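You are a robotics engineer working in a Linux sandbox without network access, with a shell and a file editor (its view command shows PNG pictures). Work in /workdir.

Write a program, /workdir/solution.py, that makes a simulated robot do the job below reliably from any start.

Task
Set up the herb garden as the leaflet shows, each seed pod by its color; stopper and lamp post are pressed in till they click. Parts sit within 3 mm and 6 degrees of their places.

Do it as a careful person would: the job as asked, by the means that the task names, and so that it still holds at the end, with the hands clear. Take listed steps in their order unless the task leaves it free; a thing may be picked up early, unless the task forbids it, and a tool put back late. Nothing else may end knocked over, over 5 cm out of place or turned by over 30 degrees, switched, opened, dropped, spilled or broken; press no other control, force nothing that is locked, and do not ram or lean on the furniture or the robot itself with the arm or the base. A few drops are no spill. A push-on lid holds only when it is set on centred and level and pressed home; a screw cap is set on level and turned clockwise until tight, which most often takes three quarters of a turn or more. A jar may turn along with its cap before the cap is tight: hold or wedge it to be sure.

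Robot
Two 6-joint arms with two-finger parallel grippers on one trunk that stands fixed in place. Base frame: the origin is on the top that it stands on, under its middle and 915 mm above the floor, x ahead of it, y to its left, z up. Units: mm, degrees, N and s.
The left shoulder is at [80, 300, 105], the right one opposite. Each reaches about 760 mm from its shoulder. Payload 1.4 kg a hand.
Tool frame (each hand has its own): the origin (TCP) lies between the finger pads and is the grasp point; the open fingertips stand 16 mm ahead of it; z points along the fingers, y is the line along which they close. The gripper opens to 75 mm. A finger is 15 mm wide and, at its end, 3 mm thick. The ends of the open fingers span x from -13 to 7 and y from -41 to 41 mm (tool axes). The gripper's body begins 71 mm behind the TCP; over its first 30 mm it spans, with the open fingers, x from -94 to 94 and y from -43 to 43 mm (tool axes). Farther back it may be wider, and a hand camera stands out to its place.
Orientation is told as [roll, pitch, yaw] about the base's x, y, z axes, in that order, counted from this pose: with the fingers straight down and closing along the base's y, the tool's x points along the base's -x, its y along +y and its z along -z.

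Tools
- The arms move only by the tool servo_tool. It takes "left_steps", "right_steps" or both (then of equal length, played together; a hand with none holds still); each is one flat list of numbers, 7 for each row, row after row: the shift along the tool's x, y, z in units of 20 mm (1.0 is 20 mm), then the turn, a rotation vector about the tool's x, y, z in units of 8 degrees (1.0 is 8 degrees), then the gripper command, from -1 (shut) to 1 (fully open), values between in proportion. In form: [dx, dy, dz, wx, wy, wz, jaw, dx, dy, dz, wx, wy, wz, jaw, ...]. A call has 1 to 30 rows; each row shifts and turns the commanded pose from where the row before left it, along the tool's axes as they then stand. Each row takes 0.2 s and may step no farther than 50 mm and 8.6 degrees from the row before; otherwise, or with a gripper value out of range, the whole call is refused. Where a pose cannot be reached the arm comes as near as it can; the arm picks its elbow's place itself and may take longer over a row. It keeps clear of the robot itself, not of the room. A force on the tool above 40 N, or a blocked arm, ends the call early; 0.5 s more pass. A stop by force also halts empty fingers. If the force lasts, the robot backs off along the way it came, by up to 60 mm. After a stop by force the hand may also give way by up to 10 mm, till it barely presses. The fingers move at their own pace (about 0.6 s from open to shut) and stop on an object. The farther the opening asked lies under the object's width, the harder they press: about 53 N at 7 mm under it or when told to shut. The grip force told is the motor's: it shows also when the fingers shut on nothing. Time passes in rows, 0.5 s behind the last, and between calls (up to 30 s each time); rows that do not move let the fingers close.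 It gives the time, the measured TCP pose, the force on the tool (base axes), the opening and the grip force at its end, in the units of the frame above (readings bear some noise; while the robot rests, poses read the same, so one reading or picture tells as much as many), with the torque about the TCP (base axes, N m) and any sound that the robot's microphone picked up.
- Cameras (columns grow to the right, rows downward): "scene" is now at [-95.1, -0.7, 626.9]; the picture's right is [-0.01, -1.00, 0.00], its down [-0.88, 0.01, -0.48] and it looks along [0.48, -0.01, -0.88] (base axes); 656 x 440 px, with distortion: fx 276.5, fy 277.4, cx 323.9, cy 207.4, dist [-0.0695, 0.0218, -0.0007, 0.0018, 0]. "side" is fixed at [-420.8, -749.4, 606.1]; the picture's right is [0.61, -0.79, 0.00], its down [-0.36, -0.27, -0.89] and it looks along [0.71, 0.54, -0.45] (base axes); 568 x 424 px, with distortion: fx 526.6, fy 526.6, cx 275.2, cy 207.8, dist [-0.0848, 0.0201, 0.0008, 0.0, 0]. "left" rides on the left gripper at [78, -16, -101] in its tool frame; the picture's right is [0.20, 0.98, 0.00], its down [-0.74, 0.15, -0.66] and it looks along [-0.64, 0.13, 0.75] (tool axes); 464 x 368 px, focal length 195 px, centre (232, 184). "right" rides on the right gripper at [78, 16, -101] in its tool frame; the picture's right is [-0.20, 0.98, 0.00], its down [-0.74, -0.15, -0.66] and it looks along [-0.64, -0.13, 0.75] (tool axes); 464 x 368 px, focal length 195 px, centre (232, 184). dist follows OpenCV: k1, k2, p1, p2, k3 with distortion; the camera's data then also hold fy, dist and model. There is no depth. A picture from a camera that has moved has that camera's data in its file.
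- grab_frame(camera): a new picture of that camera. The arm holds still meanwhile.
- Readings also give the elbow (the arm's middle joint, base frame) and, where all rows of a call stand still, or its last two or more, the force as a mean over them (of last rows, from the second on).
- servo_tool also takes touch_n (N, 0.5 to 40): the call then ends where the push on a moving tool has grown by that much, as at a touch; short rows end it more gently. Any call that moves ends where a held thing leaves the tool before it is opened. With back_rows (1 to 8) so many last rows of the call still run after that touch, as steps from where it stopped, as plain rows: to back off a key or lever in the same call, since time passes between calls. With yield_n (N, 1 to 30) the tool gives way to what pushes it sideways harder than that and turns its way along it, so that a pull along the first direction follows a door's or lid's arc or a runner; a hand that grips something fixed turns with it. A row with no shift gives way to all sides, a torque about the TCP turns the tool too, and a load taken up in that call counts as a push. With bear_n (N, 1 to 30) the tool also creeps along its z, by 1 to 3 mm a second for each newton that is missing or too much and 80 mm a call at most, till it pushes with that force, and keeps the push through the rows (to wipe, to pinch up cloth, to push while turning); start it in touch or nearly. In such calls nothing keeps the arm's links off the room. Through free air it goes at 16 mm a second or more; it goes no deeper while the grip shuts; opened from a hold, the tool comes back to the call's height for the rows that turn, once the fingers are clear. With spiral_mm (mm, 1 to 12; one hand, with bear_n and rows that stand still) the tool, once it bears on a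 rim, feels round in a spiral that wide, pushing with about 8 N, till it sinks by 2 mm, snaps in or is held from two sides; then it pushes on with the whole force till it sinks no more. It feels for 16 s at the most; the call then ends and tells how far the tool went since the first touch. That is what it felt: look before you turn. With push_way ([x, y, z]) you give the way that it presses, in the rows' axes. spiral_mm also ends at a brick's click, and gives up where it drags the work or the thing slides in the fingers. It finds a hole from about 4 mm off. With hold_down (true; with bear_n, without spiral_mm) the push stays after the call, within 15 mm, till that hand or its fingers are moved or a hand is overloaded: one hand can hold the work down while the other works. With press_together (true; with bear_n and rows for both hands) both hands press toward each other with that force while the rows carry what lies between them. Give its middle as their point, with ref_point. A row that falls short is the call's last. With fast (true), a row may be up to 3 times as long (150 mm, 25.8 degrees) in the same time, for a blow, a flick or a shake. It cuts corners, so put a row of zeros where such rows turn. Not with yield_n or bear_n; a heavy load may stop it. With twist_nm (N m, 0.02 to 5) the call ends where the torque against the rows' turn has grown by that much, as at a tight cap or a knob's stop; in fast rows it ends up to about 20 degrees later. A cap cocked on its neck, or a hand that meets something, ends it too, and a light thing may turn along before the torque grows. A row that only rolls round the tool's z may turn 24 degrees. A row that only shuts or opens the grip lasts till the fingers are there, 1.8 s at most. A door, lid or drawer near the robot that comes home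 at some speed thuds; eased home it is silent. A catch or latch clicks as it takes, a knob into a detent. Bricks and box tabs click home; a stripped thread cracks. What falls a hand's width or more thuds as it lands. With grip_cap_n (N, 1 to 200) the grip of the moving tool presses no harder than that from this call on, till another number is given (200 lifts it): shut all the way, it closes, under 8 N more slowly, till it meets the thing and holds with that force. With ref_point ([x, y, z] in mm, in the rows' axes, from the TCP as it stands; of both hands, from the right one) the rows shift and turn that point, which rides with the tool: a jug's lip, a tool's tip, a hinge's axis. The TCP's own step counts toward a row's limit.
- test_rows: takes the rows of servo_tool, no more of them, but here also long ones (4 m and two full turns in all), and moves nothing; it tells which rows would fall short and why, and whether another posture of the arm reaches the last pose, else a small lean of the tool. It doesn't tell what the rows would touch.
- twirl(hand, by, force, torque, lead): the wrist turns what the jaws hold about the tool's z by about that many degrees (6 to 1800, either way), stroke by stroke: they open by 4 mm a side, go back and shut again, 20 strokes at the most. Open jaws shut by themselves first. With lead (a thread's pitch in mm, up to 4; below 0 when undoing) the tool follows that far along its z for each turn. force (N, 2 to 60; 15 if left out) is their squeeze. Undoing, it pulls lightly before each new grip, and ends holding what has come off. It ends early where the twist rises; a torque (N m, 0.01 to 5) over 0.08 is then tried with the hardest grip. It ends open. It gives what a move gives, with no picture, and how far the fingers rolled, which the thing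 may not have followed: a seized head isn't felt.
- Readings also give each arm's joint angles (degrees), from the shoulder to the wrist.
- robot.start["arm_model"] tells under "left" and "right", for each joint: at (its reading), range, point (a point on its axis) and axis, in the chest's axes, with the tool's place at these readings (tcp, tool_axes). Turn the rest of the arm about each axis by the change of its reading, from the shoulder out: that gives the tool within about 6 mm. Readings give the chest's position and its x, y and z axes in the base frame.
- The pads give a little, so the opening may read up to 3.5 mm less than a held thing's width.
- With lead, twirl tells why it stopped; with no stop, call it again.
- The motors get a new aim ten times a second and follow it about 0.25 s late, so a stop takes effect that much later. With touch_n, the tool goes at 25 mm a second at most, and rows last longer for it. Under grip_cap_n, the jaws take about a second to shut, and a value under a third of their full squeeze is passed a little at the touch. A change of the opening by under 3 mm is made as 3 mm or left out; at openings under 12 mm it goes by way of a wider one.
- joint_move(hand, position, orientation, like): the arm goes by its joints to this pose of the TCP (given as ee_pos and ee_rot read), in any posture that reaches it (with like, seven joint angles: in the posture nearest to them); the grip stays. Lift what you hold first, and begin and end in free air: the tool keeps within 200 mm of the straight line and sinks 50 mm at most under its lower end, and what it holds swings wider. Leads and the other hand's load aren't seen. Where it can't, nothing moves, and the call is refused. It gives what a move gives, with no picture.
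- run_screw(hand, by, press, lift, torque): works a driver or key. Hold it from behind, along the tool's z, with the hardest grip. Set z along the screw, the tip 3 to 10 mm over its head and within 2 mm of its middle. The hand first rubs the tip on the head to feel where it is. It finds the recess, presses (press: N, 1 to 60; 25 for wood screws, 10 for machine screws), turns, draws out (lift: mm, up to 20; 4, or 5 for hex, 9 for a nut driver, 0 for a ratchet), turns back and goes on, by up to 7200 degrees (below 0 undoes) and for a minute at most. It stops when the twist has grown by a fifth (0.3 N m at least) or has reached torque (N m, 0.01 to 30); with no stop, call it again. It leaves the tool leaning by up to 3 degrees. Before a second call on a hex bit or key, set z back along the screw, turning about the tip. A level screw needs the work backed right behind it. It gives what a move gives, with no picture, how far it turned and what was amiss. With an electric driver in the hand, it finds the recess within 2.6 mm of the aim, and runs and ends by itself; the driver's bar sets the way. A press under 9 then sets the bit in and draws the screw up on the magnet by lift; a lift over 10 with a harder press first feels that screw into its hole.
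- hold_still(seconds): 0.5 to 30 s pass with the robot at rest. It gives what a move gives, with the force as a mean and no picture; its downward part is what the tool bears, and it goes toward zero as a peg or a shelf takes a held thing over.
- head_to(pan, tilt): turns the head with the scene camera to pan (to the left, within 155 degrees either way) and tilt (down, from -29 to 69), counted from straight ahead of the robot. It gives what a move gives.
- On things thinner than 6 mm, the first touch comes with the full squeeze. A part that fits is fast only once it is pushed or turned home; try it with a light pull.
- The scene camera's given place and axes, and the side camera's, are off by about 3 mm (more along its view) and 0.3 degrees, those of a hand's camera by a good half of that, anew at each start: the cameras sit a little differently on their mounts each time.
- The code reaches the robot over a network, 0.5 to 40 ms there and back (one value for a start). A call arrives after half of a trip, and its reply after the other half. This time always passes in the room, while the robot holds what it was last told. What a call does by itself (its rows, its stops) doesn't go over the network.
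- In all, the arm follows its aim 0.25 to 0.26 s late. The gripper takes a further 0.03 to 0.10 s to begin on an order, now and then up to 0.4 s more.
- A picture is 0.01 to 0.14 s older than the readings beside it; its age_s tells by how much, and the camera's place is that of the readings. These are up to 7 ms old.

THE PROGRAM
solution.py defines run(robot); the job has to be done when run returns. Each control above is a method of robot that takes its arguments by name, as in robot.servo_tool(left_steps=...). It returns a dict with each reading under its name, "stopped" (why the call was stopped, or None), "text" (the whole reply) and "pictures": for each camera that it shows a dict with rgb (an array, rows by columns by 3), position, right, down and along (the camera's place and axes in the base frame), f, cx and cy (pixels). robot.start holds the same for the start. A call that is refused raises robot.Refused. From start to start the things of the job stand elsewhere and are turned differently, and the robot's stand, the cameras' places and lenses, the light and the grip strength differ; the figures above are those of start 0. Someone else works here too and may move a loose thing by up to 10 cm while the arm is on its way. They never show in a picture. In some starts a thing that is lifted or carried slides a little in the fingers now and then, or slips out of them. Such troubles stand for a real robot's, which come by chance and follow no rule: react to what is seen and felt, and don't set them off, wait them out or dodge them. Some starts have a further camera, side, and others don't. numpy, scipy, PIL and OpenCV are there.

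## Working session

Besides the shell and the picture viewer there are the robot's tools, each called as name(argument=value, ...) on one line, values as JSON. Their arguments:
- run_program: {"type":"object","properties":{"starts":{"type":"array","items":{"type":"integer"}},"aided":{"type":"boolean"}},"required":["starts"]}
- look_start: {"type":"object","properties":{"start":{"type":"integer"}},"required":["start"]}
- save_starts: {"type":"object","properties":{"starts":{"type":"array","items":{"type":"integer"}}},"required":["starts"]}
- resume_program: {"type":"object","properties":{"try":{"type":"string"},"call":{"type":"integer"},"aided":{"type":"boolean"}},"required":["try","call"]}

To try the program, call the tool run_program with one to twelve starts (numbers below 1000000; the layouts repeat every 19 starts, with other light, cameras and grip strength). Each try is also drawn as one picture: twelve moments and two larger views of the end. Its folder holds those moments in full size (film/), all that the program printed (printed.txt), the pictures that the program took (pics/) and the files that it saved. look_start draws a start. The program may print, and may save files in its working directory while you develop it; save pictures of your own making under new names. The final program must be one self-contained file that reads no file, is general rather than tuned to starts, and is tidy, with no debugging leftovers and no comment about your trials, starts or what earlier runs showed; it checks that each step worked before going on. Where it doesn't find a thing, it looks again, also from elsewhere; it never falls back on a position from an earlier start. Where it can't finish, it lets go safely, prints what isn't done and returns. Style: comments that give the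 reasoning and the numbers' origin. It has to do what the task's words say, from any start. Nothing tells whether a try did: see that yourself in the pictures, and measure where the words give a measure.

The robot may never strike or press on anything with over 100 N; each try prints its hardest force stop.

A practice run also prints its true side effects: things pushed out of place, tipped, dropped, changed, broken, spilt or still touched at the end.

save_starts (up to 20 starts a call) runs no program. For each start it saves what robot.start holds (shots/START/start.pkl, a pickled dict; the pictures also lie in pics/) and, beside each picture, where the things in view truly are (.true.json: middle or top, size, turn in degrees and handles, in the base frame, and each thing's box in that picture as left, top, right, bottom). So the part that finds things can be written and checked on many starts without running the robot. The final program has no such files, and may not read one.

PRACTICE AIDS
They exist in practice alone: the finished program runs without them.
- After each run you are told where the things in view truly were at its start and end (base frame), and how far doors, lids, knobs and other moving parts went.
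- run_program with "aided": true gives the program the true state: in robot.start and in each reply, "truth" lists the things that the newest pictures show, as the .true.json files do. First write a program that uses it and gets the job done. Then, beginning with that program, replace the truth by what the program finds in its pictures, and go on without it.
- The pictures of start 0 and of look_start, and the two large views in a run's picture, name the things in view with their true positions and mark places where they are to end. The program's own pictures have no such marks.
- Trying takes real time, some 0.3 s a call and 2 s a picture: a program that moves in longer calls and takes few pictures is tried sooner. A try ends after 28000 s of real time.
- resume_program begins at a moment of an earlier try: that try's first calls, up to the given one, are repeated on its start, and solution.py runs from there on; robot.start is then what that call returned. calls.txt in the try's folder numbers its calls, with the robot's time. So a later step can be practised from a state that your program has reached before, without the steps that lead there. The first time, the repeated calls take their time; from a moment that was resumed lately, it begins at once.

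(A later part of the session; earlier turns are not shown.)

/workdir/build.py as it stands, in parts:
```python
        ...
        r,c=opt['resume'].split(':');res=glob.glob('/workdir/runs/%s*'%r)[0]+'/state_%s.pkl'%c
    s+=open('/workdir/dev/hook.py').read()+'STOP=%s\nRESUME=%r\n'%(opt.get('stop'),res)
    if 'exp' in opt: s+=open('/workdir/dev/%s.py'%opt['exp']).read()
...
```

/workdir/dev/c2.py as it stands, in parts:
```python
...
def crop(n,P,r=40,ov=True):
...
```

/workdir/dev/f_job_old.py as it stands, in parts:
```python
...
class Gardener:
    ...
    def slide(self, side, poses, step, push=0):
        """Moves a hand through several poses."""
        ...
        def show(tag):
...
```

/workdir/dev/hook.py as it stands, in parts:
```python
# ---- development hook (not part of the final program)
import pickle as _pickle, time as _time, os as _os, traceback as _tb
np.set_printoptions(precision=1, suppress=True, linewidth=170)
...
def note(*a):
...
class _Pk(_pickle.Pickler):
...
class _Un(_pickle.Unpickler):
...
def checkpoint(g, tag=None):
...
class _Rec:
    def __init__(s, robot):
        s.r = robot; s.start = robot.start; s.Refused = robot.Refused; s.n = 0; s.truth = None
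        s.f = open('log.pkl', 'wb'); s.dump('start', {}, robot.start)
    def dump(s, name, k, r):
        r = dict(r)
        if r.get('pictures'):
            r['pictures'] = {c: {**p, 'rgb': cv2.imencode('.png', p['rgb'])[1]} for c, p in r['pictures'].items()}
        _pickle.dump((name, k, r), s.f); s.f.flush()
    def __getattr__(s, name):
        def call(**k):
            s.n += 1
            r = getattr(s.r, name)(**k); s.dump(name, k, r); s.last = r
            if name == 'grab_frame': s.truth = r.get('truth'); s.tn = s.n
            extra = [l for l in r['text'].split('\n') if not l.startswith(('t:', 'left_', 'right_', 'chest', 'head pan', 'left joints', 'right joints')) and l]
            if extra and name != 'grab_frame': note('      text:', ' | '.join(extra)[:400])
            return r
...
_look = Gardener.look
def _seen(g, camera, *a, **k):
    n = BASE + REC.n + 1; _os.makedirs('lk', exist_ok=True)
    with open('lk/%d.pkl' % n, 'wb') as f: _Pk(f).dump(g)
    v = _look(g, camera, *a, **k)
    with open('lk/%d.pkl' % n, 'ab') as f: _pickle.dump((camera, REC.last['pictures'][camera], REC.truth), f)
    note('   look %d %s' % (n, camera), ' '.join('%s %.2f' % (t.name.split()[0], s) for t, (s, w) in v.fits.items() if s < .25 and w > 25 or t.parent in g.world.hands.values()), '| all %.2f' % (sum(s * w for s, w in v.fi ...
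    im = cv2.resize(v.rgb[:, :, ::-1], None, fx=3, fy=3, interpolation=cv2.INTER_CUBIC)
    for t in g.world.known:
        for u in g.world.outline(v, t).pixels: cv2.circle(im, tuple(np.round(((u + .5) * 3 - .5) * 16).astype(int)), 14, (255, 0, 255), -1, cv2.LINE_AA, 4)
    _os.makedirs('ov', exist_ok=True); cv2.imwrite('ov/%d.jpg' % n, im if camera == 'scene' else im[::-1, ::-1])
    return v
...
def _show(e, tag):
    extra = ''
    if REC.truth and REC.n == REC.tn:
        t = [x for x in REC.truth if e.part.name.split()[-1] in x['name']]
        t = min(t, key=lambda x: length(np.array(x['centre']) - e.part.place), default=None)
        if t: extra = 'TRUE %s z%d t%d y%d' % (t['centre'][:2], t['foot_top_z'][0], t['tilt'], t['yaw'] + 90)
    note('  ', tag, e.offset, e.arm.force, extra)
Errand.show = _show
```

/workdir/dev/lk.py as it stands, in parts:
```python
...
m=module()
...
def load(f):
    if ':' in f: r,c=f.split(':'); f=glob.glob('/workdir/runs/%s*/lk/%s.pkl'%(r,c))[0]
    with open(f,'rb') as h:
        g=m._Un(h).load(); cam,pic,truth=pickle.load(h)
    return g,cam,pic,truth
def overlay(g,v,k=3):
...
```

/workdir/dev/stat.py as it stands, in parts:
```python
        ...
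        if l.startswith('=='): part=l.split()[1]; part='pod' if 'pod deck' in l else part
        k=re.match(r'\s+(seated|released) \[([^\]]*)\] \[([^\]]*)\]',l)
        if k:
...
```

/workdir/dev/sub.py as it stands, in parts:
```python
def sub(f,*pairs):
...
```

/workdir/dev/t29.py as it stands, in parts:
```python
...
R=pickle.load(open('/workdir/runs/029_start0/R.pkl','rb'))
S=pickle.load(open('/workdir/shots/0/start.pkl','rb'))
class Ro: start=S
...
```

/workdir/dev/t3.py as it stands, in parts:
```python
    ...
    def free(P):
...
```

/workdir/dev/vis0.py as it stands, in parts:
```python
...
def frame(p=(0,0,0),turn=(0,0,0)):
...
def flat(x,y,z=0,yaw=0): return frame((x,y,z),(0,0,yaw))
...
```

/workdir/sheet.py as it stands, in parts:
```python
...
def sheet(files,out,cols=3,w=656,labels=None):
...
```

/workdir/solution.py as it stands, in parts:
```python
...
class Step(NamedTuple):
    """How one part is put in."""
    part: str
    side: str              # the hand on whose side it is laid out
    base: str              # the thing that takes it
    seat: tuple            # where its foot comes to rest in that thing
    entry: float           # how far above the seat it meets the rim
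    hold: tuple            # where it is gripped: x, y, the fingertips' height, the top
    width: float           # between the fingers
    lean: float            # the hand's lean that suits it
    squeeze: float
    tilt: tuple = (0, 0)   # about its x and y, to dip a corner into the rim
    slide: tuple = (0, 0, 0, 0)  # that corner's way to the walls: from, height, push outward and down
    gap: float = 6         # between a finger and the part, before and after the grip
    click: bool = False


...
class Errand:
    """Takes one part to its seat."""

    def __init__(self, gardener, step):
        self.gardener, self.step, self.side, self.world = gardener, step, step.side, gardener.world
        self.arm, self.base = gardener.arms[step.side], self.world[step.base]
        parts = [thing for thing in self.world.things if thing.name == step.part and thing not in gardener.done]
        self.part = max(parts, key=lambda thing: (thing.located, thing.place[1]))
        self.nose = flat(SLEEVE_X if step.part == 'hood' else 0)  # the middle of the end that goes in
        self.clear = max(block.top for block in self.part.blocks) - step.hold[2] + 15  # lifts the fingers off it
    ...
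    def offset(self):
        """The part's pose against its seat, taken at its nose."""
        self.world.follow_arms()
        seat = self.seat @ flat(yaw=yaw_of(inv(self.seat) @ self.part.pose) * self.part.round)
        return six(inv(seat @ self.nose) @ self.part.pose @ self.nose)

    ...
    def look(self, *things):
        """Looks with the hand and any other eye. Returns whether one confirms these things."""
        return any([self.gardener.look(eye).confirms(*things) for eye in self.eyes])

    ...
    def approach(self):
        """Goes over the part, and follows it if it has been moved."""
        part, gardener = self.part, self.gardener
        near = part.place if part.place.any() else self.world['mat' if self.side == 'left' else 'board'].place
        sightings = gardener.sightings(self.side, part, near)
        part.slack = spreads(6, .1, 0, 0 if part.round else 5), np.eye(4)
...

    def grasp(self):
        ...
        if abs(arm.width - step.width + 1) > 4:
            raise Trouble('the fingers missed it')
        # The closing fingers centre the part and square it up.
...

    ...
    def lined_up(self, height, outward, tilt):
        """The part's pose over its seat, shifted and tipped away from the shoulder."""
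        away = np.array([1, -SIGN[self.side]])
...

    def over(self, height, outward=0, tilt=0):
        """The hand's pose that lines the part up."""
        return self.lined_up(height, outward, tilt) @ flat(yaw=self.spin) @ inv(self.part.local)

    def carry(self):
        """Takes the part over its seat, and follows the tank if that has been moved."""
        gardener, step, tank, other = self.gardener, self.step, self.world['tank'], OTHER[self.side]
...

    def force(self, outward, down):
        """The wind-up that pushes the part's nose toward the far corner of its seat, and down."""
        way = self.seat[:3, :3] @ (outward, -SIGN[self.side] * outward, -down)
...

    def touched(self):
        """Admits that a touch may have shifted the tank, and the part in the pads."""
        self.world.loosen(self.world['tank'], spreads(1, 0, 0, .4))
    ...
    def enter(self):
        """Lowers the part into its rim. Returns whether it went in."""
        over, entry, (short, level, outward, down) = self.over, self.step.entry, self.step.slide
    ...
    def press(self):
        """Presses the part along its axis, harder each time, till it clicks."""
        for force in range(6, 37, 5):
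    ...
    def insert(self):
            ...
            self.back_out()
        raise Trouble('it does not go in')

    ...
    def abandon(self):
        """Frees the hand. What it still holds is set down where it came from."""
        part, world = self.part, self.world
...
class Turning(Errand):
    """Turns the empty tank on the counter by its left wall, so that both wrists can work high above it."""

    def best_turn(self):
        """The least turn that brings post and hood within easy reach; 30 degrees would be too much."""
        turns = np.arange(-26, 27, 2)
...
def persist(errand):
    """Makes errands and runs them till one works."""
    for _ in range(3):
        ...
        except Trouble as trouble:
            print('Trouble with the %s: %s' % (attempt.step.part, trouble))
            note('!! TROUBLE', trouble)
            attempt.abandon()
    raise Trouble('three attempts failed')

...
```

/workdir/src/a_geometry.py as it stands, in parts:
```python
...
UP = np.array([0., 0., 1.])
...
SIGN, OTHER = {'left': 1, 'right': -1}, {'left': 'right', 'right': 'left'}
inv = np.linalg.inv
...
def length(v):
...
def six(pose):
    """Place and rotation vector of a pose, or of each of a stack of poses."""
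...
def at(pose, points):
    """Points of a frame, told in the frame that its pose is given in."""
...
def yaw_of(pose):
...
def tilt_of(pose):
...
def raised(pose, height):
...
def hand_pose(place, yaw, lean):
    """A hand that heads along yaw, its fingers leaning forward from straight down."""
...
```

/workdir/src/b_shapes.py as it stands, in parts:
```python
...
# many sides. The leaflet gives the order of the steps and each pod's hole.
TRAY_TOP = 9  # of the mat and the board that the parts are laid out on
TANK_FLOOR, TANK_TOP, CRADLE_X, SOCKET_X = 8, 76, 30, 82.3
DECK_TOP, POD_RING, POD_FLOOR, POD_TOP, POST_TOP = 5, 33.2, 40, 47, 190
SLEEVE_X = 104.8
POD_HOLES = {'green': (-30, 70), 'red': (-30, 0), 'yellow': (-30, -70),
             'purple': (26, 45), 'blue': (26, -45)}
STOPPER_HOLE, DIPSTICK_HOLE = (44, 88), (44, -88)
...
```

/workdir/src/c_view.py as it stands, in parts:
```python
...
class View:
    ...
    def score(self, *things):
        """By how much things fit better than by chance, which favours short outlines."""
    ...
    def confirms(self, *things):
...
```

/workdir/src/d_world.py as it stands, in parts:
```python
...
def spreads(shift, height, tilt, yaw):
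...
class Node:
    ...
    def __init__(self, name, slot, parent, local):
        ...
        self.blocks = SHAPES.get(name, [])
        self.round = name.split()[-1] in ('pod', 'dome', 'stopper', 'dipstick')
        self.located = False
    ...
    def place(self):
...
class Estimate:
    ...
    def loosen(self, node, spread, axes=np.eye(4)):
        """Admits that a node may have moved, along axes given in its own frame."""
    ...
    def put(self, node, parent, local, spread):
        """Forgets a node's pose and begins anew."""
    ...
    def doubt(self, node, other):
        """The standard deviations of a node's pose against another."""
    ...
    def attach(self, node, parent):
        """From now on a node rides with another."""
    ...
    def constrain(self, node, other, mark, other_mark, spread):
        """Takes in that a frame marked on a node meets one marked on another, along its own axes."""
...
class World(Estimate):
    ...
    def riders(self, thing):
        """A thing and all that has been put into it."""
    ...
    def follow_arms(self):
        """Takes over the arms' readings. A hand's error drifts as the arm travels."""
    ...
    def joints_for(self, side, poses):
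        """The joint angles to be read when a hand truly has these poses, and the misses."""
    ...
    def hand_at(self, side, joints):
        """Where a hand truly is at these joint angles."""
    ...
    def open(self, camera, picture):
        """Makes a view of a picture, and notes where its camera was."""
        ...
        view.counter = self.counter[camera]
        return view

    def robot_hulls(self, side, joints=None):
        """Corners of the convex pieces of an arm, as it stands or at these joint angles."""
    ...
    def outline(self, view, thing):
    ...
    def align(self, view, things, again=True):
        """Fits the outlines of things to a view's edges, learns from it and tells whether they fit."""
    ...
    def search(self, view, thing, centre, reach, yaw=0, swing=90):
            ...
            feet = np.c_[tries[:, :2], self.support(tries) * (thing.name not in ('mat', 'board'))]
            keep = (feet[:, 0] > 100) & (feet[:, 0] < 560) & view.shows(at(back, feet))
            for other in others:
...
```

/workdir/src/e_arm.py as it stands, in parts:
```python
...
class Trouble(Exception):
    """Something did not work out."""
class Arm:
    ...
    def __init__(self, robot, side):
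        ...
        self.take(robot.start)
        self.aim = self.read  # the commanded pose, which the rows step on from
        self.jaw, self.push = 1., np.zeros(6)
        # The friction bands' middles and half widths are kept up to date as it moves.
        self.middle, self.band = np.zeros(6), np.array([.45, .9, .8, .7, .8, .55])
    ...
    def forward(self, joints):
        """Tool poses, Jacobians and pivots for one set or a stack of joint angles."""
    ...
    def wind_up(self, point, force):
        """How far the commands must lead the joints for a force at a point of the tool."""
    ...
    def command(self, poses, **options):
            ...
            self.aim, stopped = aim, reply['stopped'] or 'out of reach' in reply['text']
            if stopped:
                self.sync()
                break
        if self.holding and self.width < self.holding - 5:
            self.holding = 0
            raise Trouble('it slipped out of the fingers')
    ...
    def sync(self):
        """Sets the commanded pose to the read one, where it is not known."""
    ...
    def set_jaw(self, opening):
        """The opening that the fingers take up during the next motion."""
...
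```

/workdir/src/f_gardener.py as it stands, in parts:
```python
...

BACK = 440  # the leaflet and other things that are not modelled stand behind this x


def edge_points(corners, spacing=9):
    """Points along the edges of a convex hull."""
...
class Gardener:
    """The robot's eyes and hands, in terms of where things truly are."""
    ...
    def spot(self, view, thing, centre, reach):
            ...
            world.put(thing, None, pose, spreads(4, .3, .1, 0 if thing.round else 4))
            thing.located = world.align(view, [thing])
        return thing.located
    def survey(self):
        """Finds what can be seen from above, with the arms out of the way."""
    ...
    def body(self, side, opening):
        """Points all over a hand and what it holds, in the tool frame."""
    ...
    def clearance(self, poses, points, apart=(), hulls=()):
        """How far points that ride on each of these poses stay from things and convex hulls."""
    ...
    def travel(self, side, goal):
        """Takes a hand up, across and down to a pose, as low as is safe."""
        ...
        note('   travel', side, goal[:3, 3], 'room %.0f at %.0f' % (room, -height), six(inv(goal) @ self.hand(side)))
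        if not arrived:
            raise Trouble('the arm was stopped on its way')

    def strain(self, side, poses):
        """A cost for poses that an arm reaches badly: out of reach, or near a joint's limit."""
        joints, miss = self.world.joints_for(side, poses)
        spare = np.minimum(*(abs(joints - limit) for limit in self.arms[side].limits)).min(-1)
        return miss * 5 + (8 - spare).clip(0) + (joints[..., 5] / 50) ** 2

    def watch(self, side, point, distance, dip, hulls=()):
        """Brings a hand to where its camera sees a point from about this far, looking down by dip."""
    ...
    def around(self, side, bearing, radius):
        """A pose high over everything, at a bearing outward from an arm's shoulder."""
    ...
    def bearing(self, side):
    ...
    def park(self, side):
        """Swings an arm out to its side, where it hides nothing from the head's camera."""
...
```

```bash
cd /workdir/dev; python - <<'E'
from sub import sub
sub('src/d_world.py','(feet[:, 0] < 560)','(feet[:, 0] < BACK + 20)')
sub('src/f_gardener.py','''BACK = 440  # the leaflet and other things that are not modelled stand behind this x


''','''
''',
'''thing.located = world.align(view, [thing])''','''thing.located = world.align(view, world.riders(thing))''',
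'''        if not arrived:
            raise Trouble('the arm was stopped on its way')
''','''        if arm.astray:
            arm.sync()
        if not arrived:
            raise Trouble('the arm was stopped on its way')
''',
'''        """A cost for poses that an arm reaches badly: out of reach, or near a joint's limit."""
        joints, miss = self.world.joints_for(side, poses)
        spare = np.minimum(*(abs(joints - limit) for limit in self.arms[side].limits)).min(-1)
        return miss * 5 + (8 - spare).clip(0) + (joints[..., 5] / 50) ** 2
''','''        """A cost for poses that an arm reaches badly: out of reach, near a joint's limit or near its own foot."""
        arm = self.arms[side]
        joints, miss = self.world.joints_for(side, poses)
        spare = np.minimum(*(abs(joints - limit) for limit in arm.limits)).min(-1)
        # By test_rows, the robot keeps the hand's camera 80 mm from the column under the shoulder.
        read, _, pivots = arm.forward(joints)
        camera = at(read, self.world.mounts[side][:3, 3]) - pivots[..., 1, :]
        crowding = (88 - np.hypot(length(camera[..., :2]), camera[..., 2].clip(0))).clip(0)
        return miss * 5 + (8 - spare).clip(0) + (joints[..., 5] / 50) ** 2 + crowding ** 2 / 4
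''')
sub('src/b_shapes.py','''TRAY_TOP = 9 ''','''BACK = 440  # the leaflet and the kitchen's other things stand behind this x
TRAY_TOP = 9 ''')
sub('src/e_arm.py','''            if stopped:
                self.sync()
                break
''','''            if stopped:
                self.sync()
                self.astray = True
                break
''','''        self.aim = self.read
        turn =''','''        self.aim, self.astray = self.read, False
        turn =''',
'''        self.aim = self.read  # the commanded pose, which the rows step on from
''','''        self.aim = self.read  # the commanded pose, which the rows step on from
        self.astray = False  # after a stop, it is only surely known once synced in free air
''')
E
cat > ../src/g_job.py <<'E'


# ------------------------------------------------------------------- the job

class Step(NamedTuple):
    """How one part is put in."""
    part: str
    side: str              # the hand on whose side it is laid out
    base: str              # the thing that takes it
    seat: tuple            # where its foot comes to rest in that thing
    entry: float           # how far above the seat it meets the rim
    hold: tuple            # where it is gripped: x, y, the fingertips' height, the top
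    width: float           # between the fingers
    lean: float            # the hand's lean that suits it
    squeeze: float
    tilt: tuple = (0, 0)   # about its x and y, to dip a corner into the rim
    slide: tuple = (0, 0, 0, 0)  # that corner's way to the walls: from, height, push outward and down
    gap: float = 6         # between a finger and the part, before and after the grip
    play: float = 0        # how much farther back it may be gripped
    click: bool = False
    watched: bool = False  # the holding hand cannot see the fit, so the other one comes to look


BACK_FIRST = 'purple', 'blue', 'green', 'red', 'yellow'
STEPS = [
    Step('pump', 'left', 'tank', (CRADLE_X, 0, TANK_FLOOR), 6.3, (-2, 0, 16, 33.6), 39.5, 22, 40, (-3, -3.5), (3, 0, -1, 2)),
    Step('deck', 'left', 'tank', (0, 0, 66.7), 9.3, (9, 0, 7, 23), 11, 15, 50, (2, 3.2), (-3, 4, 1.3, 0), play=24),
    Step('dipstick', 'left', 'deck', (*DIPSTICK_HOLE, DECK_TOP - 50), 50, (0, 0, 54, 66), 16, 15, 30),
    Step('stopper', 'left', 'deck', (*STOPPER_HOLE, DECK_TOP - 6.3), 6.3, (0, 0, 14, 23), 16, 12, 50, click=True),
    *(Step(colour + ' pod', 'right', 'deck', (*POD_HOLES[colour], DECK_TOP - POD_RING), POD_RING,
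           (0, 0, 36, POD_TOP), 38, 18, 15) for colour in BACK_FIRST),
    *(Step('dome', 'right', colour + ' pod', (0, 0, POD_FLOOR), POD_TOP - POD_FLOOR, (0, 0, 9, 20), 30, 18, 8)
      for colour in BACK_FIRST),
    Step('post', 'left', 'tank', (SOCKET_X, 0, 35), 40.5, (0, 0, 112, 140), 24, 30, 50, (-5, -9), (3, 0, -1, 2), 14,
         click=True, watched=True),
    Step('hood', 'right', 'post', (-SLEEVE_X, 0, POST_TOP - 30), 30, (48, 0, 14, 26.3), 30, 42, 50, (-4, -8), (-3, 0, .8, 1.5), 14,
         watched=True)]
TURN = Step('tank', 'left', 'tank', (0, 0, 0), 0, (0, 110.6, 54, TANK_TOP), 9, 18, 50, gap=12)


class Errand:
    """Takes one part to its seat."""

    def __init__(self, gardener, step):
        self.gardener, self.step, self.side, self.world = gardener, step, step.side, gardener.world
        self.arm, self.base = gardener.arms[step.side], self.world[step.base]
        parts = [thing for thing in self.world.things if thing.name == step.part and thing not in gardener.done]
        self.part = max(parts, key=lambda thing: (thing.parent is self.base, thing.located, thing.place[1]))
        self.nose = flat(SLEEVE_X if step.part == 'hood' else 0)  # the middle of the end that goes in
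        self.clear = max(block.top for block in self.part.blocks) - step.hold[2] + 15  # lifts the fingers off it
        self.opening = step.width + 2 * step.gap
        self.eyes = [self.side]
        self.grip = self.spin = self.home = None

    @property
    def hand(self):
        return self.gardener.hand(self.side)

    @property
    def seat(self):
        return self.base.pose @ flat(*self.step.seat)

    @property
    def offset(self):
        """The part's pose against its seat, taken at its nose."""
        self.world.follow_arms()
        seat = self.seat @ flat(yaw=yaw_of(inv(self.seat) @ self.part.pose) * self.part.round)
        return six(inv(seat @ self.nose) @ self.part.pose @ self.nose)

    def glide(self, *goals, step, push=None):
        self.gardener.glide(self.side, goals, step, push)

    def look(self, *things):
        """Looks with the hand and any other eye. Returns whether one confirms these things."""
        confirmed, slack = False, self.part.slack
        for eye in self.eyes:
            confirmed |= self.gardener.look(eye).confirms(*things)
            self.part.slack = None  # the next eye sees the same moment
        self.part.slack = slack
        return confirmed

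    def grip_at(self, lean, back):
        """The hand's pose in the part's frame, with the middle of what the pads cover on the hold."""
        x, y, tip, top = self.step.hold
        sine, cosine = np.sin(np.radians(lean)), np.cos(np.radians(lean))
        pad = -1, 0, (8 * sine + 16 * cosine - (top - tip) / 2) / cosine
        return hand_pose((x + back, y, (tip + top) / 2), 0, lean) @ inv(frame(pad))

    def plan(self):
        """Chooses the grip, and the turn at the seat, that suit the arm at both ends of the way."""
        step, part, gardener = self.step, self.part, self.gardener
        turns = np.arange(-90, 91, 15) if part.round else [0]
        holds = np.array(list(itertools.product(np.arange(-12, 19, 3), np.arange(0, step.play + 1, 8))))
        grips = np.array([[flat(yaw=turn) @ self.grip_at(step.lean + lean, back) for turn in turns] for lean, back in holds])
        points = gardener.body(self.side, self.opening)[::2]
        costs = []
        for pose, above, apart in ((part.pose, raised(part.pose, 30), [part]),
                                   (self.seat, self.lined_up(min(step.entry, 40) + 10, 0, 0), [part, self.base] if step.base != 'tank' else [part])):
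            strain = gardener.strain(self.side, np.array([pose @ grips, above @ grips])).max(0)
            costs.append(strain + (7 - gardener.clearance(pose @ grips, points, apart)).clip(0) ** 2 / 2)
        # The fingers' broad bases stand out forward, toward whatever stands behind the trays.
        reach = at(part.pose @ grips, points)
        costs[0] += ((reach[..., 0] - BACK).clip(0) * (reach[..., 2] < 200)).max(-1) / 4 + abs(holds).sum(1)[:, None] / 5
        costs = costs[0][:, :, None] + costs[1][:, None]
        if 'pod' in part.name:  # it is not turned, so that its label reads from the front
            costs += 1e3 * (1 - np.eye(len(turns)))
        hold, start, end = np.unravel_index(costs.argmin(), costs.shape)
        self.grip, self.spin = grips[hold, start], turns[end] - turns[start]
        note('   plan cost %.1f lean %d back %d turn %d spin %d' % (costs.min(), 180 - tilt_of(self.grip), holds[hold, 1], turns[start], self.spin))

    def approach(self):
        """Goes over the part, and follows it if it has been moved."""
        part, gardener = self.part, self.gardener
        near = part.place if part.place.any() else self.world['mat' if self.side == 'left' else 'board'].place
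        sightings = gardener.sightings(self.side, part, near)
        while True:
            if part.located:
                loose = part.parent is None
                part.slack = (spreads(6, .1, 0, 0 if part.round else 5), np.eye(4)) if loose else None
                self.plan()
                self.arm.set_jaw(self.opening + 12)
                gardener.travel(self.side, raised(part.pose @ self.grip, min(self.clear + 30, 100)))
                self.world.loosen(part, spreads(1.5, .1, 0, 0 if part.round else 1) * loose)
                if self.look(part):
                    self.arm.set_jaw(self.opening)
                    self.glide(raised(part.pose @ self.grip, min(self.clear - 7, 30)), step=5)
                    if self.look(part):
                        return
                    self.glide(raised(self.hand, self.clear + 15), step=8)
            next(sightings)

    def grasp(self):
        part, world, arm, step = self.part, self.world, self.arm, self.step
        self.approach()
        for _ in range(4):
            if length((self.hand - part.pose @ self.grip)[:3, 3]) > 2:
                self.glide(part.pose @ self.grip, step=3)
        arm.grip(0, grip_cap_n=step.squeeze)
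        note('   width', arm.width)
        if abs(arm.width - step.width + 1) > 4:
            raise Trouble('the fingers missed it')
        # The closing fingers centre the part and square it up.
        world.loosen(part, np.array([.4, 2, .1, .3, .3, 0 if part.round else 2]), inv(part.pose) @ flat(*part.place, yaw_of(self.hand)))
        grip = flat(yaw=(yaw_of(inv(part.pose) @ self.hand) - yaw_of(self.grip)) * part.round) @ self.grip
        world.constrain(part, world.hands[self.side], grip, np.eye(4), np.array([1e3, .3, 1e3, .4, 1e3, .4]))
        part.slack = None
        self.look()

    def lift(self):
        part, world, arm = self.part, self.world, self.arm
        self.home, arm.holding = part.pose, arm.width
        world.attach(part, world.hands[self.side])
        # Between flat pads a thing can slide two ways and pivot.
        part.slack = np.array([4, .2, 4, .3, 6, .3]), inv(part.local)
        note('   in hand', six(inv(part.local) @ inv(self.grip)))
        self.glide(raised(self.hand, 40), step=4)
        world.loosen(part, spreads(.15, .15, .2, .1))
        self.look()

    def let_go(self):
        self.arm.grip(self.opening)
        self.glide(raised(self.hand, self.clear), step=4)

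    def lined_up(self, height, outward, tilt):
        """The part's pose over its seat, shifted and tipped away from the shoulder."""
        away = np.array([1, -SIGN[self.side]])
        aside = frame((*outward * away, height), (*tilt * np.array(self.step.tilt) * (-away[1], away[0]), 0))
        return self.seat @ self.nose @ aside @ inv(self.nose)

    def over(self, height, outward=0, tilt=0):
        """The hand's pose that lines the part up."""
        return self.lined_up(height, outward, tilt) @ flat(yaw=self.spin) @ inv(self.part.local)

    def carry(self):
        """Takes the part over its seat, and follows the tank if that has been moved."""
        gardener, step, tank, other = self.gardener, self.step, self.world['tank'], OTHER[self.side]
        sightings = gardener.sightings(self.side, tank, tank.place)
        while True:
            hover = self.over(max(step.entry + 25, TANK_TOP + 20 - self.seat[2, 3]), step.slide[0], 1)
            if step.watched:
                hulls = [hull for pose in (hover, self.over(0)) for hull in
                         self.world.robot_hulls(self.side, self.world.joints_for(self.side, pose)[0])]
                gardener.watch(other, raised(self.seat @ self.nose, step.entry)[:3, 3], 160, 0, hulls)
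                self.eyes = [other, self.side]
            gardener.travel(self.side, hover)
            self.world.loosen(tank, spreads(1, 0, 0, .3))
            if step.watched:
                self.world.loosen(self.part, np.array([1.5, 0, 1.5, 0, 1, 0]), inv(self.part.local))
            if self.look(*self.world.riders(tank)):
                self.show('hover')
                return
            next(sightings)

    def force(self, outward, down):
        """The wind-up that pushes the part's nose toward the far corner of its seat, and down."""
        way = self.seat[:3, :3] @ (outward, -SIGN[self.side] * outward, -down)
        return self.arm.wind_up((self.part.local @ self.nose)[:3, 3], way)

    def touched(self):
        """Admits that a touch may have shifted the tank, and the part in the pads."""
        self.world.loosen(self.world['tank'], spreads(1, 0, 0, .4))
        self.world.loosen(self.part, np.array([.2, 0, .2, .3, 1.5, .3]), inv(self.part.local))

    def enter(self):
        """Lowers the part into its rim. Returns whether it went in."""
        over, entry, (short, level, outward, down) = self.over, self.step.entry, self.step.slide
        depth = min(entry, 14) if any(self.step.tilt) else 6
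        self.glide(over(entry + level + 10, short, 1), step=3)
        self.look()
        self.show('seen')
        if any(self.step.tilt):
            self.glide(over(entry + level, short, 1), step=1.5, push=0)
            self.show('touch')
            self.glide(over(entry + level - .5, short, 1), step=.2, push=self.force(0, down))
            self.show('down')
            self.glide(over(entry + level - 1, 0, 1), step=.6, push=self.force(outward, down))
            self.show('slid')
            if length(self.offset[:2]) > 10:
                return False
            # It sinks as it is righted, so that the corner cannot jump out again.
            self.glide(over(max(min(self.offset[2], entry) - 7, 0)), step=1, push=self.force(outward / 2, down))
            self.show('righted')
            if length(self.offset[:2]) > 12:
                return False
        self.glide(over(entry - depth), step=1.5, push=0)
        self.touched()
        self.show('sunk')
        if depth < 14:
            self.look()
        self.show('IN' if self.offset[2] < entry - depth / 2 else 'BLOCKED')
        if self.offset[2] > entry - depth / 2:
            return False
        self.world.constrain(self.part, self.base, self.nose, inv(self.base.pose) @ self.seat @ self.nose, spreads(1.5, 1e3, 1e3, 1e3))
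        return True

    def lower(self):
        """Lowers the part a little at a time, so that a jam is met gently and can be rocked free."""
        while self.offset[2] > .5:
            goal = max(self.offset[2] - 10, -2)
            self.glide(self.over(goal), step=2, push=0)
            self.show('down')
            if self.offset[2] > goal + 5:
                self.glide(*(self.over(goal + 2, 0, tilt) for tilt in (-.4, .4, 0)), step=1, push=0)
                self.show('rocked')
            if goal < 0 or self.offset[2] > goal + 6:
                break

    def press(self):
        """Presses the part along its axis, harder each time, till it clicks."""
        for force in range(6, 42, 5):
            if not self.arm.clicked and length(self.offset[:2]) < 10:
                self.glide(self.hand, step=1, push=self.force(0, force))
                self.show('pressed')
        self.glide(self.hand, step=1, push=0)
        return self.arm.clicked

    def insert(self):
        """Returns whether the part has come home."""
        self.arm.clicked = False
        if not self.enter():
            return False
        self.lower()
        if self.step.click:
            return self.press()
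        self.look()
        self.show('seated')
        return self.offset[2] < 4.5

    def back_out(self):
        self.glide(raised(self.hand, max(self.step.entry + 14 - self.offset[2], 0)), step=3, push=0)
        self.touched()

    def settle(self):
        """Notes that the part sits in its seat, with the play that it has there."""
        play = spreads(.5, .3, 1, .5) if self.step.watched else spreads(.5, .3, .2, 0 if self.part.round else .4)
        self.world.put(self.part, self.base, flat(*self.step.seat), play)
        self.part.slack = None

    def release(self):
        """Lets go and checks the part, from elsewhere too if it does not show. A click needs no check."""
        part, world = self.part, self.world
        world.attach(part, self.base)
        if self.step.click:
            self.settle()
        self.let_go()
        if self.step.click:
            return
        world.loosen(part, spreads(1, 1.5, 1, 0 if part.round else 1))
        part.slack = spreads(3, 3, 4, 0 if part.round else 3), np.eye(4)
        for distance in (130, 180, None):
            seen, offset = self.look(part), self.offset
            self.show('released' if seen else 'UNSEEN')
            # The task allows 3 mm and 6 degrees. The dark pump's place and a clear dome's tilt show less well.
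            if seen and offset[2] < 3 and length(offset[:2]) < 6 and (part.name == 'dome' or length(offset[3:]) < 6):
                return self.settle()
            if distance:
                self.gardener.watch(self.side, at(self.seat, self.step.hold[2] * UP), distance, 45)
        raise Trouble('it does not sit right')

    def make_room(self):
        gardener, other = self.gardener, OTHER[self.side]
        if gardener.bearing(other) < -8:
            gardener.travel(other, gardener.around(other, 0, 230))
        if gardener.bearing(self.side) > 90:
            gardener.travel(self.side, gardener.around(self.side, 60, 260))

    def run(self):
        self.make_room()
        self.grasp()
        self.lift()
        for _ in range(6):
            self.carry()
            if self.insert():
                self.release()
                return self.gardener.done.append(self.part)
            self.back_out()
        raise Trouble('it does not go in')

    def abandon(self):
        """Frees the hand. What it still holds is set down where it came from."""
        part, world = self.part, self.world
        if self.arm.holding:
            self.gardener.travel(self.side, raised(self.home, 35) @ inv(part.local))
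            self.look()
            self.glide(self.home @ inv(part.local), step=2)
        if part.parent is world.hands[self.side]:
            world.put(part, None, flat(*part.place[:2], TRAY_TOP, yaw_of(part.pose)), spreads(3, .3, .1, 0 if part.round else 3))
            part.located = bool(self.arm.holding)
        part.slack = None
        self.let_go()


class Turning(Errand):
    """Turns the empty tank on the counter by its left wall, so that both wrists can work high above it."""

    def best_turn(self):
        """The least turn that brings post and hood within easy reach; 30 degrees would be too much."""
        turns = np.arange(-26, 27, 2)
        costs = abs(turns) / 10
        for side, hand in (('left', hand_pose((SOCKET_X, 0, 235), 0, 33)), ('right', hand_pose((26, 0, 275), 0, 45))):
            costs += self.gardener.strain(side, np.array([self.part.pose @ flat(yaw=turn) @ hand for turn in turns]))
        note('   turn %.0f by %d cost %.1f from %.1f' % (yaw_of(self.part.pose), turns[costs.argmin()], costs.min(), costs[13]))
        return turns[costs.argmin()]

    def run(self):
        if abs(self.best_turn()) < 3:
            return
        self.make_room()
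        self.grasp()
        tank, grip = self.part.pose, inv(self.part.pose) @ self.hand
        self.glide(*(tank @ flat(yaw=turn) @ grip for turn in np.linspace(0, self.best_turn(), 6)[1:]), step=3)
        turned = flat(*tank[:2, 3], 0, yaw_of(self.hand @ inv(grip)))
        self.world.put(self.part, None, turned, spreads(4, .1, .1, 3))
        self.let_go()
        if not self.look(self.part):
            next(self.gardener.sightings(self.side, self.part, tank[:3, 3]))
        self.show('turned')


def persist(errand):
    """Makes errands and runs them till one works."""
    for _ in range(3):
        attempt = errand()
        try:
            return attempt.run()
        except Trouble as trouble:
            print('Trouble with the %s: %s' % (attempt.step.part, trouble))
            note('!! TROUBLE', trouble)
            attempt.abandon()
    raise Trouble('three attempts failed')


def work(gardener):
    for step in STEPS[len(gardener.done):]:
        checkpoint(gardener)
        note('==', step.part, step.base)
        if step.part == 'deck':  # the last chance to take the tank by its wall
            persist(functools.partial(Turning, gardener, TURN))
        persist(functools.partial(Errand, gardener, step))


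def run(robot):
    gardener = Gardener(robot)
    try:
        gardener.survey()
        work(gardener)
    except Trouble as trouble:
        print('Stopped, as %s. Not done: %s.' % (trouble, ', '.join(step.part for step in STEPS[len(gardener.done):])))
    for side in SIGN:
        gardener.park(side)
E
cd ..; python - <<'E'
s=open('dev/hook.py').read()
s=s.replace("""        s.f = open('log.pkl', 'wb'); s.dump('start', {}, robot.start)
    def dump(s, name, k, r):
        r = dict(r)
        if r.get('pictures'):
            r['pictures'] = {c: {**p, 'rgb': cv2.imencode('.png', p['rgb'])[1]} for c, p in r['pictures'].items()}
        _pickle.dump((name, k, r), s.f); s.f.flush()
""","")
s=s.replace("s.dump(name, k, r); ","")
i=s.index("    with open('lk/%d.pkl' % n, 'wb')");j=s.index("    note('   look %d")
s=s[:i]+"""    b = _io.BytesIO(); _Pk(b).dump(g)
    v = _look(g, camera, *a, **k)
    p = dict(REC.last['pictures'][camera]); p['rgb'] = cv2.imencode('.jpg', p['rgb'], [cv2.IMWRITE_JPEG_QUALITY, 96, cv2.IMWRITE_JPEG_SAMPLING_FACTOR, cv2.IMWRITE_JPEG_SAMPLING_FACTOR_444])[1]
    px = np.vstack([np.zeros((0, 2))] + [g.world.outline(v, t).pixels for t in g.world.known]).astype(np.float32)
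    with open('lk/%d.pkl' % n, 'wb') as f: _pickle.dump((_zl.compress(b.getvalue(), 3), camera, p, REC.truth, px), f)
    g.last_view = None; REC.view = v
"""+s[j:]
i=s.index("    im = cv2.resize(v.rgb");j=s.index("    return v\nGardener.look")
s=s[:i]+s[j:]
s=s.replace("    g.last_view = None; REC.view = v\n","    REC.view = v\n")
s=s.replace("import pickle as _pickle,","import io as _io, zlib as _zl, pickle as _pickle,")
s=s.replace("    note('  ', tag, e.offset, e.arm.force, extra)","    if tag in ('released', 'UNSEEN'): extra += ' sc%.2f' % REC.view.score(e.part)\n    note('  ', tag, e.offset, e.arm.force, extra)")
open('dev/hook.py','w').write(s)
s=open('dev/lk.py').read()
s=s.replace("""        g=m._Un(h).load(); cam,pic,truth=pickle.load(h)
""","""        z,cam,pic,truth,px=pickle.load(h)
    import io,zlib
    g=m._Un(io.BytesIO(zlib.decompress(z))).load(); pic['rgb']=cv2.imdecode(pic['rgb'],1)
""")
open('dev/lk.py','w').write(s)
open('dev/crop.py','w').write('''import sys,cv2,glob,os,pickle,numpy as np
sys.path[:0]=['/workdir']
from sheet import sheet
# crop.py RUN cols width x0,y0,x1,y1(in 0..1) calls...
if os.path.exists('/workdir/v/a.png'): os.remove('/workdir/v/a.png')
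b=[float(v) for v in sys.argv[4].split(',')];ims=[];L=[];run=sys.argv[1]
for c in sys.argv[5:]:
    if ':' in c: run,c=c.split(':')
    d='/workdir/runs/'+run; d=d if os.path.isdir(d) else glob.glob(d+'*')[0]
    c=min((int(f[:-4]) for f in os.listdir(d+'/lk')),key=lambda n:abs(n-int(c)-.1));L.append(str(c))
    z,cam,p,truth,px=pickle.load(open('%s/lk/%d.pkl'%(d,c),'rb'))
    im=cv2.resize(cv2.imdecode(p['rgb'],1)[:,:,::-1],None,fx=4,fy=4,interpolation=cv2.INTER_CUBIC)
    for u in px: cv2.circle(im,tuple(np.round(((u+.5)*4-.5)*16).astype(int)),16,(255,0,255),-1,cv2.LINE_AA,4)
    if cam!='scene': im=im[::-1,::-1]
    H,W=im.shape[:2];ims.append(im[int(b[1]*H):int(b[3]*H),int(b[0]*W):int(b[2]*W)].copy())
sheet(ims,'/workdir/v/a.png',int(sys.argv[2]),int(sys.argv[3]),L)
''')
E
cat > dev/sum.py <<'E'
import sys,glob,re
# one line a start: events that are not routine
for d in sorted(glob.glob('/workdir/runs/%s*'%sys.argv[1]),key=lambda d:(d[:17],int(d.split('start')[1]))):
    part='';ev=[];tries=0;last=''
    for l in open(d+'/out.txt'):
        w=l.split()
        if not w: continue
        if w[0]=='==':
            if tries>1: ev.append('%s x%d'%(part,tries))
            part=w[1] if w[1]!='dome' else 'dome-'+w[2];tries=0
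        elif w[0]=='seen': tries+=1
        elif w[0]=='!!': ev.append('%s!%s'%(part,' '.join(w[2:])[:28]))
        elif w[0]=='UNSEEN': ev.append(part+' UNSEEN')
        elif w[0]=='rocked': ev.append(part+' rock')
        elif w[0]=='spot' and part: ev.append('%s spot-%s'%(part,w[1]))
        elif w[0]=='text:' and 'snap' not in l: ev.append(part+' "'+' '.join(w[1:])[:60]+'"')
        elif w[0]=='Traceback': ev.append('CRASH')
        elif w[0]=='weigh' and float(w[-3])<.05: ev.append('%s w-%s'%(part,w[1]))
        elif w[0]=='released': last=' '.join(w)
    if tries>1: ev.append('%s x%d'%(part,tries))
    out=[]
    for e in ev:
        if out and out[-1][0]==e: out[-1][1]+=1
        else: out.append([e,1])
    print(d.split('/')[-1],'last:',part,'|','; '.join(e+('*%d'%n if n>1 else '') for e,n in out)[:700])
E
python build.py; python - <<'E'
import sys; sys.path[:0]=['/workdir/dev']
from lk import *
S=pickle.load(open('/workdir/shots/0/start.pkl','rb'))
class R: start=S
g=m.Gardener(R); w=g.world
for s in ('left','right'): print(m.six(m.inv(g.arms[s].pose)@w.hands[s].pose), w.doubt(w.hands[s],None))
q,miss=w.joints_for('left',m.hand_pose((300,100,100),10,20)); print(q,miss,m.six(m.inv(w.hand_at('left',q))@m.hand_pose((300,100,100),10,20)))
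import time
w.put(w['tank'],None,m.flat(300,40,0,5),np.zeros(6)); w.put(w['deck'],None,m.flat(226,338,9,-4),np.zeros(6)); w.put(w['yellow pod'],None,m.flat(232,-305,9,0),np.zeros(6)); w.put(w['dipstick'],None,m.flat(385,400,9,0),np.zeros(6));w.put(w['post'],None,m.flat(385,470,9,0),np.zeros(6));w.put(w['stopper'],None,m.flat(385,335,9,0),np.zeros(6))
for i in (1,2,3,8,14):
    t=time.time(); m.Errand(g,m.STEPS[i]).plan(); print(time.time()-t)
    if i==1: w.put(w['deck'],w['tank'],m.flat(0,0,66.7),np.zeros(6))
E
```

```text
1669 lines
[ 1.4  0.  -0.6 -0.  -0.  -0. ] [3.  3.  2.6 2.1 2.9 3.3]
[ 1.1  0.4  3.3 -0.9 -0.5 -0. ] [ 9.3 11.6  3.9  2.7  2.3  3.3]
[ 41.6   3.4 105.9  57.8 104.9  50. ] 0.007380144031566088 [-0. -0. -0. -0.  0.  0.]
   plan cost 5.7 lean 3 back 8 turn 0 spin 0
0.056952476501464844
   plan cost 3.1 lean 30 back 0 turn 0 spin -60
0.1959514617919922
   plan cost 2.8 lean 11 back 0 turn 90 spin -135
0.15140652656555176
   plan cost 1.0 lean 18 back 0 turn 45 spin 0
0.1682121753692627
   plan cost 1.1 lean 30 back 0 turn 0 spin 0
0.02039027214050293
```

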